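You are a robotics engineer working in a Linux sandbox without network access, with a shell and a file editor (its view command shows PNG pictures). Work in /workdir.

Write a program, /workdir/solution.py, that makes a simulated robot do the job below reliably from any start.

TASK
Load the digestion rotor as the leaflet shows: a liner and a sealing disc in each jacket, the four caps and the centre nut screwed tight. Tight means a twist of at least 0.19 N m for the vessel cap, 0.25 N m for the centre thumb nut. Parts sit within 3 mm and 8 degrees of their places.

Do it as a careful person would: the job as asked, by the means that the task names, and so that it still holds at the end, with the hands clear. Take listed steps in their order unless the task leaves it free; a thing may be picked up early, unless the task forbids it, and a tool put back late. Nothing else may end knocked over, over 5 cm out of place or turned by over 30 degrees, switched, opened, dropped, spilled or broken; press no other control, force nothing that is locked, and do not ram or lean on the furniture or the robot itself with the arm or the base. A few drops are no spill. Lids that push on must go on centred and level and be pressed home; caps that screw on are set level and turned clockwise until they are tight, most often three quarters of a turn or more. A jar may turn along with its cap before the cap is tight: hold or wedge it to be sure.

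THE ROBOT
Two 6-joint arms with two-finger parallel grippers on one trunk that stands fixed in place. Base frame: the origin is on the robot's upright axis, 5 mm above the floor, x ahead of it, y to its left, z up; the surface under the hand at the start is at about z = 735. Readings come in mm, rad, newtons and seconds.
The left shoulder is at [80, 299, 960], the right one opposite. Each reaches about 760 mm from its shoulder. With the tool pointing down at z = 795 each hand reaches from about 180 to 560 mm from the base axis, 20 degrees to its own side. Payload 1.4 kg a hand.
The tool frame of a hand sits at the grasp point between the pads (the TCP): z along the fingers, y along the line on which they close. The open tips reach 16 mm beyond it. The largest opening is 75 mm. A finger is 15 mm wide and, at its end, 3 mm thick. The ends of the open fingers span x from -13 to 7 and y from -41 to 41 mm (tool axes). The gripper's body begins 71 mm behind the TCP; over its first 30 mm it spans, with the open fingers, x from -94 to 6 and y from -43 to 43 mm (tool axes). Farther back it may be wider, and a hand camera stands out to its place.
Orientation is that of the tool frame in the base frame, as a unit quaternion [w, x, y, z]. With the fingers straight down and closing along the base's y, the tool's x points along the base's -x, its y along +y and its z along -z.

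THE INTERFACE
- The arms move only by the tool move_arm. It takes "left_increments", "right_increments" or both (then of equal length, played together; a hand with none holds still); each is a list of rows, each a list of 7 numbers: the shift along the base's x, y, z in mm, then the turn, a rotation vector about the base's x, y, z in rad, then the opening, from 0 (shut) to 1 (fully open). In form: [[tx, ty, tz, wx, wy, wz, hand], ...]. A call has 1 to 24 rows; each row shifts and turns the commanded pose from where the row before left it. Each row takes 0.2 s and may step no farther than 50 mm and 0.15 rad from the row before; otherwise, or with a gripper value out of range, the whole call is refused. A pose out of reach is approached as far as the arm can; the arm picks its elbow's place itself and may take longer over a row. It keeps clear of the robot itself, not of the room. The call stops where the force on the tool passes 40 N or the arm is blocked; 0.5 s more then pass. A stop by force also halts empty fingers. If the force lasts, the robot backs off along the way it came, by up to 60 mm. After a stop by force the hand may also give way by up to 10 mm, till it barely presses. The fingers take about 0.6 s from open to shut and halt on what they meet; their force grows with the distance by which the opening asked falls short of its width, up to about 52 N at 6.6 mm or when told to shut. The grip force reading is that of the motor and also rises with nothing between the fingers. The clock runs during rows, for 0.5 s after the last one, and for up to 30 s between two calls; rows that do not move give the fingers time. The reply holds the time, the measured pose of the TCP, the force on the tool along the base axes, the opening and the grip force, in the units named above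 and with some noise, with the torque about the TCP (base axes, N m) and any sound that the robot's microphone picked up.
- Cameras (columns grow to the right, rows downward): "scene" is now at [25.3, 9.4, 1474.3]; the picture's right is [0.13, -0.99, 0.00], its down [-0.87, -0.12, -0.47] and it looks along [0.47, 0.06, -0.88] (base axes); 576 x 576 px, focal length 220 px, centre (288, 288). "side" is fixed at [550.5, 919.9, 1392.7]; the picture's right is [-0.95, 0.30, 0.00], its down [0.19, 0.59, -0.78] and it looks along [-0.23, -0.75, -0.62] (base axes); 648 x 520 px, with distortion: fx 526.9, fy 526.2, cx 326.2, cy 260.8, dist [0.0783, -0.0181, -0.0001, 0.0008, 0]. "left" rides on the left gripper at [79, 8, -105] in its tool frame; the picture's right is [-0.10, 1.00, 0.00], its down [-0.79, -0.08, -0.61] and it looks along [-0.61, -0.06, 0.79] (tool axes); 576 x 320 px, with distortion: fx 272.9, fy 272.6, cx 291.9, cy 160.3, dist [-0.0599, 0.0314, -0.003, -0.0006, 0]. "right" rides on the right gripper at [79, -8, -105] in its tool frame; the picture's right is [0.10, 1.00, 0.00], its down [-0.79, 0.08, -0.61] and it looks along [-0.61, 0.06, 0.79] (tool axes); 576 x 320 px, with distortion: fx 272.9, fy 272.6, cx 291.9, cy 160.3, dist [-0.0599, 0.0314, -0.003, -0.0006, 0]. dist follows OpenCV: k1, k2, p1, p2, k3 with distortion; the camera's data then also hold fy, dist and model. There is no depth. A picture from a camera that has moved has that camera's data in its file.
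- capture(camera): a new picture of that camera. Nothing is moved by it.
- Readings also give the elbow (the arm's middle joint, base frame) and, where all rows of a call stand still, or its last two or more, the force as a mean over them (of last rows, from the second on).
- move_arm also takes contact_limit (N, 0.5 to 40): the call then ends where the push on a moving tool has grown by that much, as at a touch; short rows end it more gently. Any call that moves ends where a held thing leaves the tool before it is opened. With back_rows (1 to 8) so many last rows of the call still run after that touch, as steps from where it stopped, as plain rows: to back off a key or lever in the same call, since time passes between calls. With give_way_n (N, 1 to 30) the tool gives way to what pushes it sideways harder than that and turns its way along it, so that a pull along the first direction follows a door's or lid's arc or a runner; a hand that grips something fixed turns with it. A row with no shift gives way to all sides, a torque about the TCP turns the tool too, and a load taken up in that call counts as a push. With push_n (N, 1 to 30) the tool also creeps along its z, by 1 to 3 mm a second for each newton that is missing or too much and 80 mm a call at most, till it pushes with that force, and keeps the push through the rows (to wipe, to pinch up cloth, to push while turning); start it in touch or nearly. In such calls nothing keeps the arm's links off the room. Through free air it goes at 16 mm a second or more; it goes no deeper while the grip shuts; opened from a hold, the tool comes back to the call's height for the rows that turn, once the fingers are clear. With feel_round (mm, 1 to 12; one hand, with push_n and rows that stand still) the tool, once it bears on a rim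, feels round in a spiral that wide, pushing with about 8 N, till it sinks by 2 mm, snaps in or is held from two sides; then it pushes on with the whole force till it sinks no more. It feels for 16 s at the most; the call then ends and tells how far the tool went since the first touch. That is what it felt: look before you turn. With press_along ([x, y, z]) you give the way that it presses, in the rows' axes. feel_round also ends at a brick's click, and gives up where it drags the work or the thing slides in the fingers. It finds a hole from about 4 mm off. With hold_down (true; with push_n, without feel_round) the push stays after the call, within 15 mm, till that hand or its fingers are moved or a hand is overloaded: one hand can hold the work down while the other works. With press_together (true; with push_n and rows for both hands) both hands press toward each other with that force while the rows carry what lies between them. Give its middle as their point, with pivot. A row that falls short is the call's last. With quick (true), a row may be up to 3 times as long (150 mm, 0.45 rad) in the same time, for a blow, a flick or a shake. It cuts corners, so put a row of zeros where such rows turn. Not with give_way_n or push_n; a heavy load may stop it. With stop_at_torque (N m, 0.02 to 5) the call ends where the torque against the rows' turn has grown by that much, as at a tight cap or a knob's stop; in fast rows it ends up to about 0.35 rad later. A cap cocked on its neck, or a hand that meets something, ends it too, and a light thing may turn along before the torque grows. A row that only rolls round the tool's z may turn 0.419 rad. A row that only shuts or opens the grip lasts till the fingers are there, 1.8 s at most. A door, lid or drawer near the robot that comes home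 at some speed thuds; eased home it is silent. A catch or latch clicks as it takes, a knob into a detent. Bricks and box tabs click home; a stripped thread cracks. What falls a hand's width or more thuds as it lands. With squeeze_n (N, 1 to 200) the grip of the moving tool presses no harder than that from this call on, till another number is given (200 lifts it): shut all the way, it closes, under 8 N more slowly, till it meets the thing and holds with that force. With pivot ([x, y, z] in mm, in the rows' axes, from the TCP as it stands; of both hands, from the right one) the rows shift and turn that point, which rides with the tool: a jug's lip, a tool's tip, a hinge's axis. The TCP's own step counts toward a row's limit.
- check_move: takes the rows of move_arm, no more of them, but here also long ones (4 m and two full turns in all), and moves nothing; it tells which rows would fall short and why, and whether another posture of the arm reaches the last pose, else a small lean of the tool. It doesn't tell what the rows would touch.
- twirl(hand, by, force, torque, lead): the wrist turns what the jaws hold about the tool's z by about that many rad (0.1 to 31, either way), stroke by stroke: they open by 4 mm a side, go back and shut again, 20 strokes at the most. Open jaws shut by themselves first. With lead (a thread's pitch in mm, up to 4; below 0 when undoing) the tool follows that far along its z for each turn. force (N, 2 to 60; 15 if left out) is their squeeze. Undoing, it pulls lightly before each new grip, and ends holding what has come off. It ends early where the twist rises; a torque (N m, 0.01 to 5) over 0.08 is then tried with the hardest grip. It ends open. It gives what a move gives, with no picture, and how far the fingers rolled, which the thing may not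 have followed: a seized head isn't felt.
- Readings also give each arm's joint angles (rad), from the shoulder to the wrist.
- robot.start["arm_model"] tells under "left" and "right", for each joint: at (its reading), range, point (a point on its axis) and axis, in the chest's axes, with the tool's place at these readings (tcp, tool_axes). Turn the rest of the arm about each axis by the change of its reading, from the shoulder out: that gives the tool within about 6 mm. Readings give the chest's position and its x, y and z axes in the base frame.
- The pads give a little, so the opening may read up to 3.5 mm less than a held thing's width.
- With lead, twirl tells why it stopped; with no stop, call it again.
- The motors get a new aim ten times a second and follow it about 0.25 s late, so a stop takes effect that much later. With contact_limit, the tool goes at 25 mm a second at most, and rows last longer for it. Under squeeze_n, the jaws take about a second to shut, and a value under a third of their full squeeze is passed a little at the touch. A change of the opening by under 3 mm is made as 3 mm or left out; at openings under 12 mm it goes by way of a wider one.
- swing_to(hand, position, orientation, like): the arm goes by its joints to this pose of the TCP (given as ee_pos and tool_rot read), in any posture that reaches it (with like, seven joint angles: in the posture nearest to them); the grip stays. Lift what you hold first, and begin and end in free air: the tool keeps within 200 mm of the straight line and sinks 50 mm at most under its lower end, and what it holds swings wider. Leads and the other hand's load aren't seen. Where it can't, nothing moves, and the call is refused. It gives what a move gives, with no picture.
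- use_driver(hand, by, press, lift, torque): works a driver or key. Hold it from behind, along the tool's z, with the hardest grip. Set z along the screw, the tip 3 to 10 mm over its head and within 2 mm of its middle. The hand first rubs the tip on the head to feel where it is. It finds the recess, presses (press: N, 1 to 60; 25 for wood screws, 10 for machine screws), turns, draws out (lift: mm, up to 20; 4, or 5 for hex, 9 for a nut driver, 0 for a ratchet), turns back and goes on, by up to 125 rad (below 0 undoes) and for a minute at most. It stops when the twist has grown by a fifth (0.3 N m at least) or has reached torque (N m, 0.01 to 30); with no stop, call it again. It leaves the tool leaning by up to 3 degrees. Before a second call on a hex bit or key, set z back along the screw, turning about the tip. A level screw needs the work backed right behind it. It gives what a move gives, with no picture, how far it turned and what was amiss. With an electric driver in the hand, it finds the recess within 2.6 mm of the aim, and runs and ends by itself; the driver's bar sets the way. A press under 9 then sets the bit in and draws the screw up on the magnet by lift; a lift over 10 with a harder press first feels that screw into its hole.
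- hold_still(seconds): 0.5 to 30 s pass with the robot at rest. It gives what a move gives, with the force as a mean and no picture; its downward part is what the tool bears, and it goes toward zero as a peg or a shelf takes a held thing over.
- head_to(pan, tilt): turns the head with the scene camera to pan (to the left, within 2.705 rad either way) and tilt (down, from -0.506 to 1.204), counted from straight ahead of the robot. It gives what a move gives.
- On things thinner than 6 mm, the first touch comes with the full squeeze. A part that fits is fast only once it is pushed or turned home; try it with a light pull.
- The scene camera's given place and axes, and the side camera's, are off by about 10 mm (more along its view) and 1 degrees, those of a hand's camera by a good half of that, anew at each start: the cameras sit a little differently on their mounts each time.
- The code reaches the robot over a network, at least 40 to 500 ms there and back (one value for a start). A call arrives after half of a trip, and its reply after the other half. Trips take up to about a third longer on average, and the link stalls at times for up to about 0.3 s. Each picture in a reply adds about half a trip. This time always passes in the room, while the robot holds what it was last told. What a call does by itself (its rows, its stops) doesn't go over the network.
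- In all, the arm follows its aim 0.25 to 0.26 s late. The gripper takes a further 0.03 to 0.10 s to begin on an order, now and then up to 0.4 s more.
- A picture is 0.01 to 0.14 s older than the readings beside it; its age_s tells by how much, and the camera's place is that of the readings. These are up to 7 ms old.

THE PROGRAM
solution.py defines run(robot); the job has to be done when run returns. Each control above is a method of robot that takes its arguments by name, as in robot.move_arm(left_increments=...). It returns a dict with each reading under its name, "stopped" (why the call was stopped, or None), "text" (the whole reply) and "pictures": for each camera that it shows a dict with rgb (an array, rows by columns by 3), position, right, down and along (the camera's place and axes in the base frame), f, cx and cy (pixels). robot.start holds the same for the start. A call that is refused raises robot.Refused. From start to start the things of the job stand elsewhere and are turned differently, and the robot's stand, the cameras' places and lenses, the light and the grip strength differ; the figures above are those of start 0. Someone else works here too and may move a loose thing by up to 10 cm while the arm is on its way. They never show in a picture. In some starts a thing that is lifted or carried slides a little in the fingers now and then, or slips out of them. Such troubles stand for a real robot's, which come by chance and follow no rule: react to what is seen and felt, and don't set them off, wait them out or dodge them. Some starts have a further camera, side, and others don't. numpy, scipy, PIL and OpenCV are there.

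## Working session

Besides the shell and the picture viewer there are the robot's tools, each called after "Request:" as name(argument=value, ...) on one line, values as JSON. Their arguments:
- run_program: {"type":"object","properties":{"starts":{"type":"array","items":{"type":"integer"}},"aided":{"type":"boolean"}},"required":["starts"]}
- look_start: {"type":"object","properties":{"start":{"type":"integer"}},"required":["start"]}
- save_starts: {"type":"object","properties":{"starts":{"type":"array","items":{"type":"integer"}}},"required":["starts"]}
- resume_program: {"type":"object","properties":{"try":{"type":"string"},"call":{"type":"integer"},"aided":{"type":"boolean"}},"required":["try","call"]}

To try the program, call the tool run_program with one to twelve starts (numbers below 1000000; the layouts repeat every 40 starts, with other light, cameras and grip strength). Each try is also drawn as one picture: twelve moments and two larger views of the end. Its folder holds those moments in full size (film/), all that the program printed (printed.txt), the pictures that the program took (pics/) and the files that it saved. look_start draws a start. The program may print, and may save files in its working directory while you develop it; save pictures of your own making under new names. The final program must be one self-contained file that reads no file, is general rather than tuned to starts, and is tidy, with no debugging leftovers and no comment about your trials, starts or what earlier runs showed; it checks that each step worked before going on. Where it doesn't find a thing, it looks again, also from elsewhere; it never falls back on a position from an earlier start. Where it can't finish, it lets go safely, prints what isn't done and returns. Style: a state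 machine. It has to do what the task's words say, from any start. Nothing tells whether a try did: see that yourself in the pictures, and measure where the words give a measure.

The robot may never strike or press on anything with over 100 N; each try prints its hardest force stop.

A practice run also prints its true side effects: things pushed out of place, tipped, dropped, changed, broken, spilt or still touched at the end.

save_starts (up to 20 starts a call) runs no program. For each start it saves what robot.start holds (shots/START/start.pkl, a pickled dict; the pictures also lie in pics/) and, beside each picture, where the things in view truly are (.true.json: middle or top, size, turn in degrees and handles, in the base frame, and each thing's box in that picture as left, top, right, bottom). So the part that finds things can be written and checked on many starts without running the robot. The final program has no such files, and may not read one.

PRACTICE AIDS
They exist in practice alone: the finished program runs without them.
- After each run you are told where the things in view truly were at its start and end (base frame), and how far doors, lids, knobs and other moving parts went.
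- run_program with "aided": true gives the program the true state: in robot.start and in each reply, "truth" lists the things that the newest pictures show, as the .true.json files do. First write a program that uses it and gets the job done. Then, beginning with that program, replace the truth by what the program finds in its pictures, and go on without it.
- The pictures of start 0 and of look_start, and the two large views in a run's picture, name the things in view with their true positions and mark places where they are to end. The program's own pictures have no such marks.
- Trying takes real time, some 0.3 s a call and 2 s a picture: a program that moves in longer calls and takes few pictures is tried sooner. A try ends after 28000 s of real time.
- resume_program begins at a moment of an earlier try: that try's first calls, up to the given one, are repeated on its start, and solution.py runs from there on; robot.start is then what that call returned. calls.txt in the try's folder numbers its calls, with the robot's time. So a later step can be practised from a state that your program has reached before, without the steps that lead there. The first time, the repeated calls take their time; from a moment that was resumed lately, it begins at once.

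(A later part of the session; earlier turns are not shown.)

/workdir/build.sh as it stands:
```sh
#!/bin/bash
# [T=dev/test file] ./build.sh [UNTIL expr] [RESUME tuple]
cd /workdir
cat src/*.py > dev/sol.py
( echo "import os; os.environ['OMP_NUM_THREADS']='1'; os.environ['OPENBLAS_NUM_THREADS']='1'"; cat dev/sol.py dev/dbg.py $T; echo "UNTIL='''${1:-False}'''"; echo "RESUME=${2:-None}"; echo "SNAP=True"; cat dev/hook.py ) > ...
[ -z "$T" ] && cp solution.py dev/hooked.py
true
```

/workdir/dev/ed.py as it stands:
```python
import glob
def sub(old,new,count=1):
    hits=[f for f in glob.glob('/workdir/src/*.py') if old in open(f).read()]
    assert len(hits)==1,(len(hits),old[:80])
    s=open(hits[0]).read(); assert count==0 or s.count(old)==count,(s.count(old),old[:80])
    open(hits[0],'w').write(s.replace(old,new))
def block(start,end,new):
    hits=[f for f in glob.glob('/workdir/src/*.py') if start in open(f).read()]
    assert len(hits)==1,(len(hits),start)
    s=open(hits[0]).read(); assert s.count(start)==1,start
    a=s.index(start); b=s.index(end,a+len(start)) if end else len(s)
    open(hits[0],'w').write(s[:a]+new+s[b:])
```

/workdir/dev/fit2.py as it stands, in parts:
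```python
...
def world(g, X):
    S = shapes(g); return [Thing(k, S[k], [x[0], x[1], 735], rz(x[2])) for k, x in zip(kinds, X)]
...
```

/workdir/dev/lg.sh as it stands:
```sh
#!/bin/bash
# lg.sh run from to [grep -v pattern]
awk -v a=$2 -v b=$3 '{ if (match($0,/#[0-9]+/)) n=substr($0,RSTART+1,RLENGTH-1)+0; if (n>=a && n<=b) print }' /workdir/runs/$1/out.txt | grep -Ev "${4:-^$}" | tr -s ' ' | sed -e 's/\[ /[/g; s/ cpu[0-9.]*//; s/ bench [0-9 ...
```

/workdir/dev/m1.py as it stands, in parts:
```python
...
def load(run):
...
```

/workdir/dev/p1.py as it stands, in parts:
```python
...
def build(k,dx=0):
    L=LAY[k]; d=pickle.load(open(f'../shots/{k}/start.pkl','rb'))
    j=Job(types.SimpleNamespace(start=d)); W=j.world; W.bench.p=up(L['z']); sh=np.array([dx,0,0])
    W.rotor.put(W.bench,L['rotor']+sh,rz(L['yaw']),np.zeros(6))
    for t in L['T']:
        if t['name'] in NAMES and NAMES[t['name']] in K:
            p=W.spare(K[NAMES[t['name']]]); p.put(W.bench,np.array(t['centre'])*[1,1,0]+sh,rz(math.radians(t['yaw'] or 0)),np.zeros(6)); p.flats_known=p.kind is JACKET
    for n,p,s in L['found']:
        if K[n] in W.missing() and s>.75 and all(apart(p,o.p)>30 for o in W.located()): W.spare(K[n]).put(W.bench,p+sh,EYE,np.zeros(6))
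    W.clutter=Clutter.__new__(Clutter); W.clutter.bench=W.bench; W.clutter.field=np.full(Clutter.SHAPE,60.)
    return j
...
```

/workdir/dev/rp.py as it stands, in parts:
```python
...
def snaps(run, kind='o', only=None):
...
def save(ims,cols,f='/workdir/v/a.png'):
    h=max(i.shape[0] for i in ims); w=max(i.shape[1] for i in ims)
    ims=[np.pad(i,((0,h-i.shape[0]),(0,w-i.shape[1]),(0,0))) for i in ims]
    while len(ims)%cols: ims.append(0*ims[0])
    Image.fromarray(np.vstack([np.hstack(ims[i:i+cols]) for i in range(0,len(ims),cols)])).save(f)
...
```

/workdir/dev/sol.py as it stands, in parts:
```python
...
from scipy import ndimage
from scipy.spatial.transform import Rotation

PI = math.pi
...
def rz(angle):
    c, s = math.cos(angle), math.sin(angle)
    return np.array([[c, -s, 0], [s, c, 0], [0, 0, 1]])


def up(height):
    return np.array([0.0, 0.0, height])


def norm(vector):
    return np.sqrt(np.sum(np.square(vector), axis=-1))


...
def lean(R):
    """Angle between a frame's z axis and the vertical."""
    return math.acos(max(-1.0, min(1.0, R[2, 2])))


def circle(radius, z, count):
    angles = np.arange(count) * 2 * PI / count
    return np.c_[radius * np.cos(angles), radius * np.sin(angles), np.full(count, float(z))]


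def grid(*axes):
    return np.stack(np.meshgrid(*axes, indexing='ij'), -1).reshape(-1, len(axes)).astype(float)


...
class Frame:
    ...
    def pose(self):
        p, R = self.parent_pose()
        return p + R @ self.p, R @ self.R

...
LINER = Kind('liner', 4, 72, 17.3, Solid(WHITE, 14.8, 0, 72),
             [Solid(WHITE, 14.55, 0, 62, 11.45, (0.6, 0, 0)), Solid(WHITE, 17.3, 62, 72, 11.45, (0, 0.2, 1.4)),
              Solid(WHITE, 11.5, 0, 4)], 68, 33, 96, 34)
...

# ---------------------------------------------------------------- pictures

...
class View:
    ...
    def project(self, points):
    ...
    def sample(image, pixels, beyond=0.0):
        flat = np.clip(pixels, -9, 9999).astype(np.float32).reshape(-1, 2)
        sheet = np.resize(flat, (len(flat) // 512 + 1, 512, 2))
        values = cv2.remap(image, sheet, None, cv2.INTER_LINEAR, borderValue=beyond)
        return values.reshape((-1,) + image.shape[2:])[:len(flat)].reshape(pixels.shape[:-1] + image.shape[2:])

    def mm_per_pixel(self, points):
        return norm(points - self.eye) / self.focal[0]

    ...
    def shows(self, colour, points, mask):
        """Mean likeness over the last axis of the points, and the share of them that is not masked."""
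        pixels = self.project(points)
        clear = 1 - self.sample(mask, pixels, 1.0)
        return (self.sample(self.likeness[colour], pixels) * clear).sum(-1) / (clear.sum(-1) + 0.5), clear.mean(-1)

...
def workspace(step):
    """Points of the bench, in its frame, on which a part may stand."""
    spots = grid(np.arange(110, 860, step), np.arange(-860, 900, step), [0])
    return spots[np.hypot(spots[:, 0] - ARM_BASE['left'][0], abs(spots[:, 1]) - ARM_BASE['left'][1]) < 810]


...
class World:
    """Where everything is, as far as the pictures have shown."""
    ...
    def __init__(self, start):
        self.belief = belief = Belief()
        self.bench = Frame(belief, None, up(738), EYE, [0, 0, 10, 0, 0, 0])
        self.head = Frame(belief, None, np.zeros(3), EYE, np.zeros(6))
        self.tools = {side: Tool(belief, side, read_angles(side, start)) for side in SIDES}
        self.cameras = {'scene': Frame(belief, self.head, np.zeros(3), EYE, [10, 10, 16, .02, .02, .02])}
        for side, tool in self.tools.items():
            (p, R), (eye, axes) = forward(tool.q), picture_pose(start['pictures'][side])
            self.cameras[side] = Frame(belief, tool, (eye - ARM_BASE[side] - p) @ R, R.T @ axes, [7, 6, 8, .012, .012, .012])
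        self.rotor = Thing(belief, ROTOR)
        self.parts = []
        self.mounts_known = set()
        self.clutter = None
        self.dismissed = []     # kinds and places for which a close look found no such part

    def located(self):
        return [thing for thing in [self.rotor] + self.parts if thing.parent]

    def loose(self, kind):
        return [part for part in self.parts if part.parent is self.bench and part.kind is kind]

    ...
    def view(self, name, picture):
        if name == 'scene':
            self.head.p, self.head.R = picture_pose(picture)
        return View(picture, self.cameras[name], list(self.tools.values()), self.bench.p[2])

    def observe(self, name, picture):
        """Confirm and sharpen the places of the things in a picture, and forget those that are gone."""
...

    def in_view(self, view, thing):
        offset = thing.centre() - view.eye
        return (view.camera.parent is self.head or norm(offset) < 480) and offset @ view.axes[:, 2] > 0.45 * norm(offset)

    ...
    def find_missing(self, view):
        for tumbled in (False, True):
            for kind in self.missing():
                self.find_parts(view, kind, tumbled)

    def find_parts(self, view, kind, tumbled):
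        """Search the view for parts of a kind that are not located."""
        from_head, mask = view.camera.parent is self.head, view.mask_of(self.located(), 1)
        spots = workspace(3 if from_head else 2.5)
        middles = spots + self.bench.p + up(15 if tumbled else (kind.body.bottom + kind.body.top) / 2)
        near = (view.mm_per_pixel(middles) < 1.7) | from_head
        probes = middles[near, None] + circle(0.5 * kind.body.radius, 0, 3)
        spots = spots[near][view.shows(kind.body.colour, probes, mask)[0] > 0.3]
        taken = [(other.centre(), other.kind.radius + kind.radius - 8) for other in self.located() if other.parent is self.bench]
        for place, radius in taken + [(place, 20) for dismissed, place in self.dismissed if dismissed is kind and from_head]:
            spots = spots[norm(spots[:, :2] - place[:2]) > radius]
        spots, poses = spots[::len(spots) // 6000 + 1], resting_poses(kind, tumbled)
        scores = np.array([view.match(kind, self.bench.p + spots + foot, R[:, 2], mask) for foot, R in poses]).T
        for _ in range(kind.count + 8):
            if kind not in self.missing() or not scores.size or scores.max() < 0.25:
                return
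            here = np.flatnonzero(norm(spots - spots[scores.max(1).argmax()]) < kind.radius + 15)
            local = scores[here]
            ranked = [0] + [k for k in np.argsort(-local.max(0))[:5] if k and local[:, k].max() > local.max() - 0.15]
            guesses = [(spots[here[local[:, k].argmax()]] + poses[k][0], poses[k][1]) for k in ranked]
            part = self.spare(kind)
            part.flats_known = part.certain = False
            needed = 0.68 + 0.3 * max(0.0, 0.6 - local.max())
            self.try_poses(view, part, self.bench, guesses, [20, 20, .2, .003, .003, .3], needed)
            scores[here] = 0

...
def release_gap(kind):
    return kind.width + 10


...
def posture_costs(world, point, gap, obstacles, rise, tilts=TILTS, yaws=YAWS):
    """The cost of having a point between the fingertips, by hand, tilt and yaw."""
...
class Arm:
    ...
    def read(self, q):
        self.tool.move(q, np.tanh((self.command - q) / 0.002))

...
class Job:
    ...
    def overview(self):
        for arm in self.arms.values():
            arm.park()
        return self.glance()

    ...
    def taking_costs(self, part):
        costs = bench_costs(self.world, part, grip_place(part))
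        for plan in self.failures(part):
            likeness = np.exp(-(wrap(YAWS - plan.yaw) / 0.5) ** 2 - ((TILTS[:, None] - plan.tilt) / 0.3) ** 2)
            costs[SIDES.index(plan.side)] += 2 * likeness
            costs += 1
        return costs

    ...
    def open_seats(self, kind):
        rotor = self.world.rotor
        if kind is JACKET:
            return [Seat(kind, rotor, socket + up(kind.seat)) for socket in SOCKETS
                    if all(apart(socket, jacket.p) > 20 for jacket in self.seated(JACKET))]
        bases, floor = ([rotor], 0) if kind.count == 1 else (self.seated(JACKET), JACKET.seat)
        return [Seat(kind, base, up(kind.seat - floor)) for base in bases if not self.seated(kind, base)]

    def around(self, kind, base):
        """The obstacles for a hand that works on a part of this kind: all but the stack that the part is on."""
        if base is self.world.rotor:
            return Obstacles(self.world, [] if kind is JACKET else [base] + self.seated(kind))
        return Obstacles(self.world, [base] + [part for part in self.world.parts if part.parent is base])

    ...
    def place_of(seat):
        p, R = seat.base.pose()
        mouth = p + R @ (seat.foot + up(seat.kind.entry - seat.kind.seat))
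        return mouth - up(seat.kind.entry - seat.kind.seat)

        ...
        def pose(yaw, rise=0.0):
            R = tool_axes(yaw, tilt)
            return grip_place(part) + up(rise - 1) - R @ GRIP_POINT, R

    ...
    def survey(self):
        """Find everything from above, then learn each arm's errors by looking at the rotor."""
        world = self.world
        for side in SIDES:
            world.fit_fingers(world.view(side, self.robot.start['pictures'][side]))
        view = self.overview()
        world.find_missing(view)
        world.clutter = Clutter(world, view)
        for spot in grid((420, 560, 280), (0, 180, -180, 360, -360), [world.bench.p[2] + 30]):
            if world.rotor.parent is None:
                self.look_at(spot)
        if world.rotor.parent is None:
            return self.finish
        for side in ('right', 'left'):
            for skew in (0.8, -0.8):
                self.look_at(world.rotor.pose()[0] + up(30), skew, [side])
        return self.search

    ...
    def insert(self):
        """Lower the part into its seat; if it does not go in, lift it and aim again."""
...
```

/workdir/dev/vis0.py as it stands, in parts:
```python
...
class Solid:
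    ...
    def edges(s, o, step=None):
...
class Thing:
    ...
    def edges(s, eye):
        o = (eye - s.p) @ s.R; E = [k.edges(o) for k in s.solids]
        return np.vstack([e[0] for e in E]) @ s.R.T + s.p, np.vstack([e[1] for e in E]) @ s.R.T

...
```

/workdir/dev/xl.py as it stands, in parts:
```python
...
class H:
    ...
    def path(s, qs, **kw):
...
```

```bash
cd /workdir/dev && cat > /tmp/r1.py <<'EOF'
import sys; sys.path.insert(0,'/workdir/dev')
from rp import *
for n,j,e in snaps('027_start89','s',[266]): pass
W=j.world
for p in W.parts: print(p.kind.name[:3], p.pose()[0].round(), round(lean(p.pose()[1]),2), type(p.parent).__name__, p.certain, end=' | ')
part=W.loose(LINER)[0]; t=j.taking_costs(part); print('\ntake',t.min((2)).round())
s=j.open_seats(LINER)[0]; k=LINER
print(posture_costs(W,j.place_of(s)+up(k.grip),release_gap(k),j.around(k,s.base),k.entry-k.seat+22).min(2).round())
EOF
python /tmp/r1.py; cd ..; W=130 dev/lg.sh 027_start88 88 125 "held|truth" | sed 's/ rotor.*//; s/ Tz.*//'
```

```text
shi [ 629. -184.  738.] 0.0 Frame True | jac [459.  49. 754.] 0.0 Thing True | jac [381.  55. 754.] 0.0 Thing True | jac [453. -29. 754.] 0.0 Thing True | jac [375. -23. 754.] 0.0 Thing True | cap [ 350. -279.  737.] 0.0 Frame True | cap [ 379. -174.  738.] 0.0 Frame True | cap [ 469. -413.  738.] 0.0 Frame True | cap [560. -33. 738.] 0.0 Frame True | sea [ 256. -199.  738.] 0.0 Frame True | sea [273. 145. 737.] 0.0 Frame True | sea [ 266. -262.  737.] 0.0 Frame True | sea [194. -20. 738.] 0.0 Frame True | lin [459.  49. 772.] 0.0 Thing True | lin [381.  55. 772.] 0.0 Thing True | lin [375. -23. 772.] 0.0 Thing True | lin [589. 857. 738.] 0.0 Frame True | cen [191. -91. 738.] 0.0 Frame True | 
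take [[inf inf inf inf inf inf inf inf inf inf inf inf inf inf inf]
 [inf inf inf inf inf inf inf inf inf inf inf inf inf inf inf]]
[[inf  8.  9. inf inf inf  2.  0.  2.  6.  4.  3.  2.  2.  2.]
 [ 0.  0.  0.  1.  3.  0.  0.  0.  1.  0.  0.  0.  0.  0.  0.]]
 #88 move l n5 t176 p [499.1 -90.5 875.2] e [-1.3 -2.1 0.6] [-6 9 -20 14 6 -5] F [-11 12 -2]
== #88 t176 w196 align jacket 4 [507.1 -98. 790.5] left cost 5.9 tilt 0.70 yaw -0.11 
 #89 look left
 REL jacket -1.7 0.7 0.2 0.7
 #90 move l n4 t179 p [499.9 -84.4 856.4] e [-1.7 2.6 -1. ] [1 5 -12 24 2 1] F [5 -6 -1]
 #91 move l n1 t180 p [499.2 -85.8 853.8] e [-2.4 1.2 -3.7] [-1 3 4 6 0 1] F [6 -6 1]
 #92 move l n1 t181 p [499. -86.9 854.2] e [-2.4 0.2 -3.3] [-3 5 1 6 1 3] F [-2 2 -2]
 #93 move l n1 t182 p [502. -86.7 856.1] e [0.5 0.3 -1.4] [1 2 2 -4 0 -1] F [8 -9 -2]
 #94 look left
 REL jacket -2.1 0.7 1.0 0.7
 #95 move l n1 t183 p [500.9 -85.2 852.6] e [-0.8 1.2 -4.6] [1 3 9 -5 -2 0] F [10 -12 -1]
 #96 move l n1 t184 p [498.9 -87.6 852.3] e [-1.1 1. -4.9] [1 5 6 -3 -3 0] F [1 0 -3]
 #97 move l n1 t185 p [500.9 -85.7 854.6] e [0.9 2.9 -2.6] [5 1 7 -2 -3 -1] F [8 -10 -2]
 #98 move l n1 t186 p [499.1 -87.2 855.8] e [-0.9 1.4 -1.3] [1 3 -3 10 -2 -1] F [0 0 -2]
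 #99 look left
 REL jacket -1.7 0.1 0.4 0.7
 #100 move l n1 t188 p [499.8 -87.4 855.2] e [-0.3 1.4 -2.1] [2 0 7 -2 -2 1] F [0 0 -2]
 #101 move l n1 t189 p [500.6 -87.3 855.1] e [-0.1 0.9 -2.1] [1 1 5 -3 -1 1] F [2 -2 -1]
 #102 move l n1 t190 p [499.5 -88.3 854.8] e [-0.5 0.8 -2.2] [1 0 7 -4 -1 -1] F [4 -3 0]
 #103 look left
 REL jacket -1.3 0.1 0.9 0.7
 #104 move l n1 t192 p [499.9 -88.2 855.6] e [-0.2 0.8 -1.6] [0 3 0 1 2 1] F [3 -2 -2]
 #105 move l n1 t193 p [501.6 -86.2 855.6] e [-0.4 0.4 -1.5] [0 1 3 -1 1 -1] F [4 -4 -2]
== #105 t193 w218 insert jacket 4 [508.3 -94.8 770.7] left cost 5.9 tilt 0.70 yaw -0.11 
 #106 move l n7 t195 p [500.9 -88.4 847.4] e [-1. -1.8 6.8] [-4 -11 -3 7 1 -3] F [0 0 3]
 #107 move l n4 t197 p [501.7 -87.3 856.1] e [0.7 1.2 -5. ] [3 9 0 -3 -1 0] F [-4 6 -4]
== #107 t197 w225 align jacket 4 [510.4 -94. 771.1] left cost 5.9 tilt 0.70 yaw -0.11 
 #108 look left
 REL jacket -1.4 0.5 -0.1 0.7
 #109 look left
 REL jacket -1.4 0.5 -0.1 0.7
== #109 t197 w228 insert jacket 4 [509.7 -95.1 771.3] left cost 5.9 tilt 0.70 yaw -0.11 
 #110 move l n9 t201 p [501.7 -87.2 846.9] e [0.8 1. 6.2] [1 -15 6 0 3 -5] F [2 -4 4]
 #111 move l n2 t202 p [501.9 -87. 846.4] e [-0.7 -0.5 13.7] [-3 -23 -7 21 3 -4] F [-1 0 6]
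 #112 move l n4 t203 p [500.8 -87.9 858.2] e [-1.2 -1. -2.9] [-3 2 7 -8 0 -2] F [6 -6 -3]
== #112 t203 w237 align jacket 4 [507.8 -97.2 773.3] left cost 5.9 tilt 0.70 yaw -0.11 
 #113 look left
 REL jacket -0.7 0.8 0.3 0.7
 #114 move l n3 t206 p [500.7 -88.5 858.2] e [-0.3 1.7 0.6] [2 -6 7 0 -5 -11] F [-7 11 -2]
 #115 move l n1 t206 p [502.7 -90.2 859. ] e [1.7 0.1 1.4] [2 1 -6 -1 -3 -11] F [6 -7 1]
 #116 move l n1 t208 p [501.9 -90. 857.9] e [0.9 0.3 0.4] [2 1 -3 -1 -3 -11] F [3 -3 0]
 #117 look left
 REL jacket -0.6 0.6 0.5 0.7
 #118 move l n1 t209 p [500.4 -87.7 856.3] e [-0.1 2.7 -1.1] [2 -2 6 3 2 -1] F [1 0 -3]
 #119 move l n1 t210 p [501.9 -89.8 857.6] e [0.6 -0.1 0.1] [0 1 -1 -2 3 1] F [-10 11 -2]
 #120 look left
 REL jacket -1.0 0.2 0.7 0.7
 #121 move l n1 t212 p [502. -89.1 858. ] e [1. 1. 1.2] [1 -5 7 -6 5 -1] F [2 -2 0]
 #122 move l n1 t213 p [501.9 -89.3 858. ] e [0.8 0.8 1.2] [1 -5 6 -5 5 -1] F [3 -5 1]
 #123 look left
 REL jacket -0.1 0.6 0.2 0.7
 #124 move l n1 t215 p [501.4 -89.4 858.4] e [0.2 0.6 1.6] [0 -1 -3 4 5 1] F [-4 6 -2]
== #124 t215 w258 insert jacket 4 [509.3 -96.8 773.8] left cost 5.9 tilt 0.70 yaw -0.11 
 #125 move l n7 t217 p [501. -89.3 848.4] e [-0.3 0.4 7.6] [-1 -3 -24 31 5 1] F [-5 4 2]
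```

```bash
cd /workdir && cat > dev/y10.py <<'EOF'
import sys,re,glob
for f in sorted(glob.glob('/workdir/runs/%s/out.txt'%sys.argv[1])):
    L=open(f).read().split('\n'); out=[]; tr=rel=None
    for i,l in enumerate(L):
        w=l.split()
        if w[:1]==['truth']: tr=w[-4:]
        if w[:1]==['REL']: rel=w[2:]
        if w[:1]==['FLATS']: out.append('F%s%s'%(w[1][0],w[3] if len(w)>3 else ''))
        if l.startswith('==') and 'jacket' in l:
            if w[4]=='inspect': out.append('\n  ')
            if w[4]=='insert' and tr: out.append('[y%d e%s t%s]'%(float(tr[0])%60,tr[1],tr[3]))
            if w[4]=='release': out.append('OK#%s'%w[1][1:])
    print(f.split('/')[-2],*out)
EOF
python dev/y10.py '027*'
```

```text
027_start101 
   FT0.5 FT-0.0 [y32 e0.0 t0] OK#44 
   FT0.4 FT0.5 [y32 e0.1 t0] OK#68 
   FT-0.8 FT-0.5 [y31 e-1.1 t1] OK#90 
   FT-1.8 FT-1.6 [y31 e-0.8 t0] OK#112
027_start116 
   FT-0.4 FT-0.1 [y41 e-0.3 t0] OK#36 
   FT1.8 FT1.4 [y43 e1.8 t0] OK#65 
   FT2.4 FT0.1 [y41 e0.2 t0] OK#90 
   FT-1.2 FT-0.5 [y41 e0.1 t0] OK#110
027_start54 
   FT0.2 FT-0.2 [y44 e-0.2 t0] OK#36 
   FT-1.8 FT1.2 [y45 e0.8 t0] OK#59 
   FT-1.0 FT-2.7 [y44 e0.0 t0] OK#81 
   FT1.4 FT-0.8 [y44 e-0.2 t0] OK#104
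027_start84 
   FT2.1 FT2.0 [y23 e1.5 t0] OK#58 
   FT-0.6 FT0.1 [y26 e4.8 t0] [y26 e4.5 t0] [y30 e4.5 t1] [y18 e3.6 t0] [y34 e3.5 t0] [y13 e3.2 t0] [y39 e3.9 t0] 
   FT2.6 FT-0.1 [y25 e3.5 t0] OK#181 
   FT2.6 FT2.4 [y23 e1.8 t1] OK#206 
   FT0.1 FT2.3 [y24 e2.8 t0] OK#239
027_start88 
   FF-6.3 FT-1.7 FT-2.2 [y26 e-1.1 t0] OK#46 
   FT3.4 FT-0.3 
   FT1.5 FT1.2 [y31 e4.0 t1] [y31 e4.0 t2] [y36 e4.1 t1] [y24 e4.0 t1] [y40 e3.9 t1] [y19 e3.6 t1] [y45 e4.4 t1] 
   FF-0.5 FT1.7 FT1.2 [y28 e0.8 t1] OK#279 FF26.7 FF7.9 FT7.4 FT0.3 [y27 e-0.1 t0] OK#433
027_start89 
   FT1.2 FT0.7 
   FT0.5 FT-0.2 [y26 e-0.0 t0] OK#72 
   FF3.8 FT1.2 FT-1.4 [y25 e-0.9 t0] OK#107 
   FT1.3 FT0.9 [y28 e2.3 t1] OK#137 FF-24.0 
   FT1.0 FT0.6 [y26 e-0.1 t0] OK#181
027_start91 
   FT-0.8 FT-0.9 [y20 e-0.9 t0] OK#32 
   FT0.4 FT-0.1 [y19 e-1.7 t0] OK#55 
   FT-0.3 FT-0.0 [y21 e0.2 t1] OK#82 
   FT0.6 FT-0.2 [y20 e-1.0 t0] OK#112
027_start97 
   FT0.3 FT0.1 [y39 e0.7 t0] OK#131 
   FT-1.3 FT-1.3 [y36 e-2.3 t0] OK#161 
   FF1.1 FT1.0 FT1.0 [y39 e0.4 t1] OK#183 
   FF6.5 FF6.0 FF6.1 FT6.1 [y44 e5.9 t0] [y44 e5.8 t0] [y49 e6.0 t0] [y37 e5.6 t0] OK#246
```

```bash
cd /workdir/dev && cat > /tmp/r2.py <<'EOF'
import sys; sys.path.insert(0,'/workdir/dev')
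from rp import *
ims=[]
for n,j,e in snaps('027_start97','o',range(426,497)):
    W=j.world; v=W.view(e[0],e[1]); P=np.array([175,271,W.bench.p[2]+15]); px=v.project(P)
    if e[0]!='scene' and 0<px[0]<576 and 0<px[1]<320:
        print(n,e[0],v.eye.round(),px.round(),v.sample(v.hidden,px[None]),round(v.mm_per_pixel(P),2))
        im=v.raw.copy(); h=v.hidden>.5; im[h^ndimage.binary_erosion(h)]=(0,255,0); cv2.circle(im,tuple(px.astype(int).tolist()),18,(255,0,255)); ims.append(im[::-1,::-1])
if ims: save(ims[:4],2)
EOF
python /tmp/r2.py
```

```text
430 left [ 118.  286. 1063.] [296.  50.] [1.] 1.15
```

View /workdir/v/a.png

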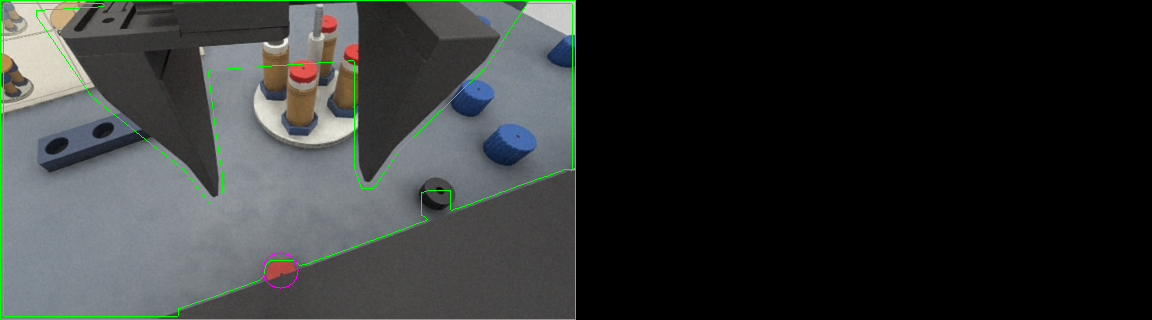

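```bash
cd /workdir && cat > /tmp/e7.py <<'EOF'
import sys; sys.path.insert(0,'/workdir/dev')
from ed import *
sub("from scipy.spatial.transform import Rotation","from scipy.spatial import ConvexHull\nfrom scipy.spatial.transform import Rotation")
sub('''        self.clutter = None
        self.dismissed = []     # kinds and places for which a close look found no such part
''','''        self.clutter = None
        self.bench_edges = None
        self.spots = workspace(2.7)     # where a part may be
        self.dismissed = []             # kinds and places at which no such part was to be had
''')
sub('''    def in_view(self, view, thing):''','''    def find_bench(self, view):
        """Find how far the bench top extends. Where the robot hides it, it may go on a little."""
        xs, ys = np.arange(60, 1060, 4), np.arange(-960, 961, 4)
        cells = grid(xs, ys, [self.bench.p[2]]).reshape(len(xs), len(ys), 3)
        pixels = view.project(cells)
        colours = view.sample(cv2.GaussianBlur(view.rgb, (0, 0), 1.2), pixels) + 6
        light, blueness = np.log(colours[..., 1]), np.log(colours[..., 2] / colours[..., 0])
        plain = (abs(light - 4.75) < 0.35) & (abs(blueness - 0.2) < 0.1) & \\
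                (ndimage.morphological_gradient(light, 5) < 0.13) & (view.sample(view.hidden, pixels, 1.0) < 0.5)
        patches = ndimage.label(ndimage.binary_opening(plain, iterations=3))[0]
        central = norm(cells[..., :2] - (self.rotor.p[:2] + [90, 0] if self.rotor.parent else [560, 0])) < 190
        ours = np.isin(patches, np.flatnonzero(np.bincount(patches[central]) > 100)) & (patches > 0)
        self.bench_edges = ConvexHull(cells[ours | central, :2]).equations - [0, 0, 12]
        hidden = view.sample(view.hidden, view.project(self.spots + self.bench.p), 1.0) > 0.5
        self.spots = self.spots[self.from_edge(self.spots) > np.where(hidden, -100, -5)]

    def from_edge(self, points):
        return -(points[:, :2] @ self.bench_edges[:, :2].T + self.bench_edges[:, 2]).max(1)

    def in_view(self, view, thing):''')
sub('''        spots = workspace(3 if from_head else 2.5)
        middles = spots +''','''        middles = self.spots +''')
sub("spots = spots[near][view.shows(","spots = self.spots[near][view.shows(")
sub('''        view = self.overview()
        world.find_missing(view)
        world.clutter''','''        view = self.overview()
        world.find_bench(view)
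        world.find_missing(view)
        world.clutter''')
EOF
python /tmp/e7.py && ./build.sh && cd dev && cat > b2.py <<'EOF'
from rp import *
import json
ims=[]
def one(W,v,tag):
    W.spots=workspace(2.7); W.find_bench(v)
    cells=grid(np.arange(1060,60,-6.),np.arange(960,-960,-6.),[W.bench.p[2]]).reshape(-1,320,3)
    im=v.sample(v.rgb,v.project(cells)).clip(0,255).astype(np.uint8); d=W.from_edge(cells.reshape(-1,3)).reshape(-1,320)>0
    im[d^ndimage.binary_erosion(d)]=(255,0,255); cv2.putText(im,tag,(2,12),0,.4,(255,255,0)); ims.append(im)
if sys.argv[1]=='shots':
    for k in eval(sys.argv[2]):
        d=pickle.load(open(f'../shots/{k}/start.pkl','rb')); W=World(d); one(W,W.observe('scene',d['pictures']['scene']),str(k))
else:
  for run in sorted(sum((glob.glob('/workdir/runs/'+a) for a in sys.argv[1:]),[])):
    for n,j,e in snaps(run.split('/')[-1],'o'):
        if e[0]=='scene': break
    W=j.world; one(W,W.observe(e[0],e[1]),run[-3:])
save(ims,4)
EOF
python b2.py '022*' '027*'
```

```text
(no output)
```

View /workdir/v/a.png

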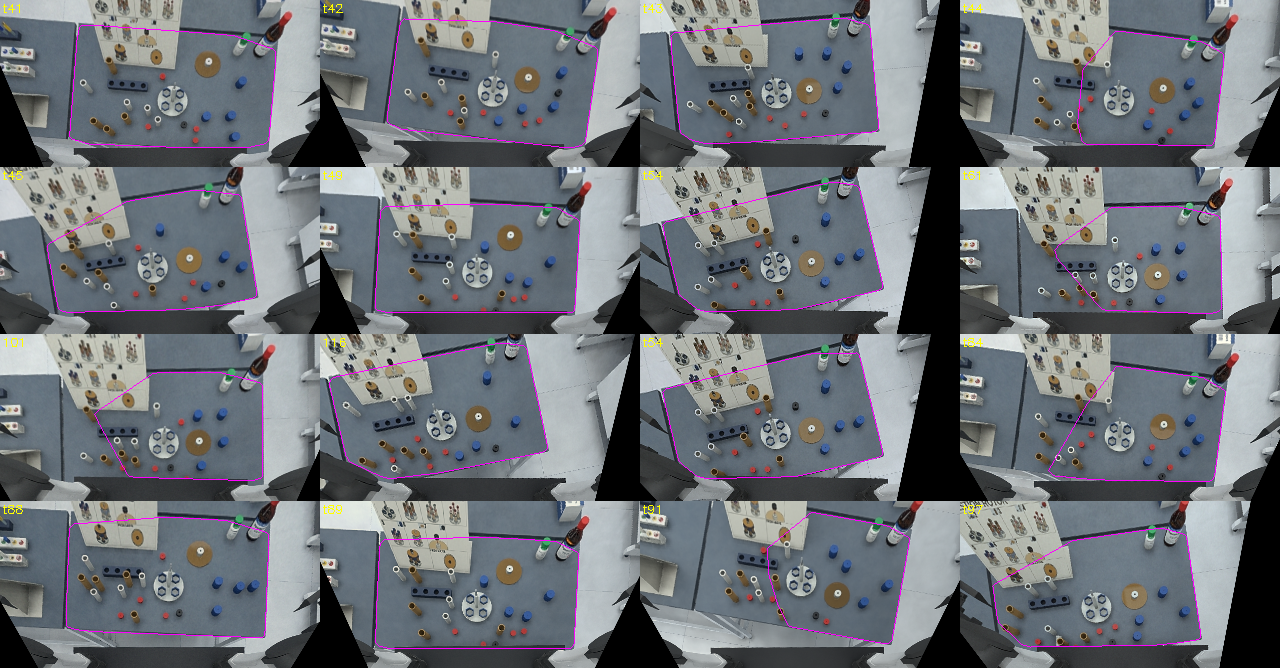

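```bash
cd /workdir && cat > /tmp/e8.py <<'EOF'
import sys; sys.path.insert(0,'/workdir/dev')
from ed import *
sub("from scipy.spatial import ConvexHull\n","")
block("    def find_bench(self, view):","    def in_view(self",'''    def find_bench(self, view):
        """Find the bench top's four edges. Where the robot hides it, it may go on a little."""
        xs, ys, middle = np.arange(60, 1100, 4), np.arange(-960, 961, 4), self.rotor.p if self.rotor.parent else [520, 0, 0]
        cells = grid(xs, ys, [0]).reshape(len(xs), len(ys), 3)
        pixels = view.project(cells + self.bench.p)
        colours = view.sample(cv2.GaussianBlur(view.rgb, (0, 0), 1.2), pixels) + 6
        light, blueness = np.log(colours[..., 1]), np.log(colours[..., 2] / colours[..., 0])
        visible = ndimage.binary_erosion(view.sample(view.hidden, pixels, 1.0) < 0.5, iterations=4)
        plain = (abs(light - 4.75) < 0.35) & (abs(blueness - 0.2) < 0.1) & (ndimage.morphological_gradient(light, 5) < 0.13)
        plain = ndimage.binary_opening(plain, iterations=3)[visible]

        def plain_shares(angle):
            """The share of plain bench top in each strip, for strips across and along a direction."""
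            strips = np.clip(np.rint((cells[visible] - middle) @ rz(angle) / 4).astype(int) + 250, 0, 500).T
            bands = abs(strips[1] - 250) < 110, abs(strips[0] - 265) < 60
            return np.array([(np.bincount(strip[band], plain[band], 501) + 2) / (np.bincount(strip[band], None, 501) + 4)
                             for strip, band in zip(strips, bands)])

        angle = max(np.arange(-25, 26) * PI / 180, key=lambda angle: np.square(np.diff(plain_shares(angle))).sum())
        bare = plain_shares(angle) < [[0.2], [0.07]]
        bare[:, 225:276], bare[:, [0, -1]] = False, True
        self.bench_edges = middle, rz(angle), -4 * bare[:, 250::-1].argmax(1) - 6, 4 * bare[:, 250:].argmax(1) + 6
        hidden = view.sample(view.hidden, view.project(self.spots + self.bench.p), 1.0) > 0.5
        self.spots = self.spots[self.from_edge(self.spots) > np.where(hidden, -100, -10)]

    def from_edge(self, points):
        middle, axes, low, high = self.bench_edges
        local = ((points - middle) @ axes)[:, :2]
        return np.minimum(local - low, high - local).min(1)

''')
EOF
python /tmp/e8.py && ./build.sh && cd dev && sed -i 's/ims.append(im)$/ims.append(im); m,a,lo,hi=W.bench_edges; print(tag,"%.0f"%np.degrees(bearing(a[:,0])),*lo,*(hi-lo),end=" | ")/' b2.py && python b2.py shots "range(40)"; echo; python b2.py '022*' '027*'
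```

```text
0 22 -1006 -786 1288 1324 | 1 -6 -1006 -1006 1208 1612 | 2 -7 -274 -194 696 800 | 3 7 -270 -598 692 1604 | 4 -8 -282 -1006 468 1604 | 5 9 -286 -966 712 1568 | 6 -1 -1006 -558 1180 916 | 7 3 -1006 -1006 1432 1536 | 8 -3 -282 -698 496 1304 | 9 -3 -1006 -1006 1428 1820 | 10 -14 -282 -594 708 1572 | 11 -11 -274 -1006 696 1272 | 12 10 -278 -858 696 1656 | 13 8 -270 -598 692 1604 | 14 13 -266 -818 688 1824 | 15 2 -278 -602 700 1608 | 16 -14 -282 -830 464 1428 | 17 1 -218 -878 644 1884 | 18 -7 -398 -1006 508 1748 | 19 9 -274 -602 700 1608 | 20 -7 -278 -902 700 1500 | 21 -1 -1006 -210 1440 460 | 22 -14 -278 -1006 700 1256 | 23 7 -274 -642 384 1244 | 24 -4 -1006 -606 1372 1196 | 25 -10 -278 -1006 468 1196 | 26 -1 -1006 -770 1432 1776 | 27 1 -1006 -830 1212 1720 | 28 0 -274 -1006 696 1764 | 29 10 -286 -242 464 1048 | 30 0 -1006 -598 1432 760 | 31 13 -270 -594 696 1600 | 32 12 -1006 -858 1264 1864 | 33 -1 -278 -1006 460 1604 | 34 -11 -278 -1006 704 1604 | 35 -10 -274 -1006 468 1284 | 36 11 -270 -610 472 808 | 37 -3 -1006 -1006 1436 1348 | 38 11 -274 -622 480 844 | 39 -10 -266 -1006 484 1608 | 
t41 -5 -278 -598 704 1200 | t42 -8 -270 -594 692 1204 | t43 5 -270 -594 696 1200 | t44 -7 -278 -598 696 1200 | t45 9 -274 -594 700 1200 | t49 -3 -1006 -598 1428 1200 | t54 13 -266 -602 692 1208 | t61 1 -1006 -598 1432 1208 | 101 1 -1006 -598 1436 1200 | 116 12 -270 -594 692 1200 | t54 14 -274 -602 696 1204 | t84 -7 -270 -598 692 1200 | t88 -2 -274 -590 692 1200 | t89 -3 -1006 -594 1432 1196 | t91 -10 -274 -598 700 872 | t97 8 -1006 -594 1432 1192 | 
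```

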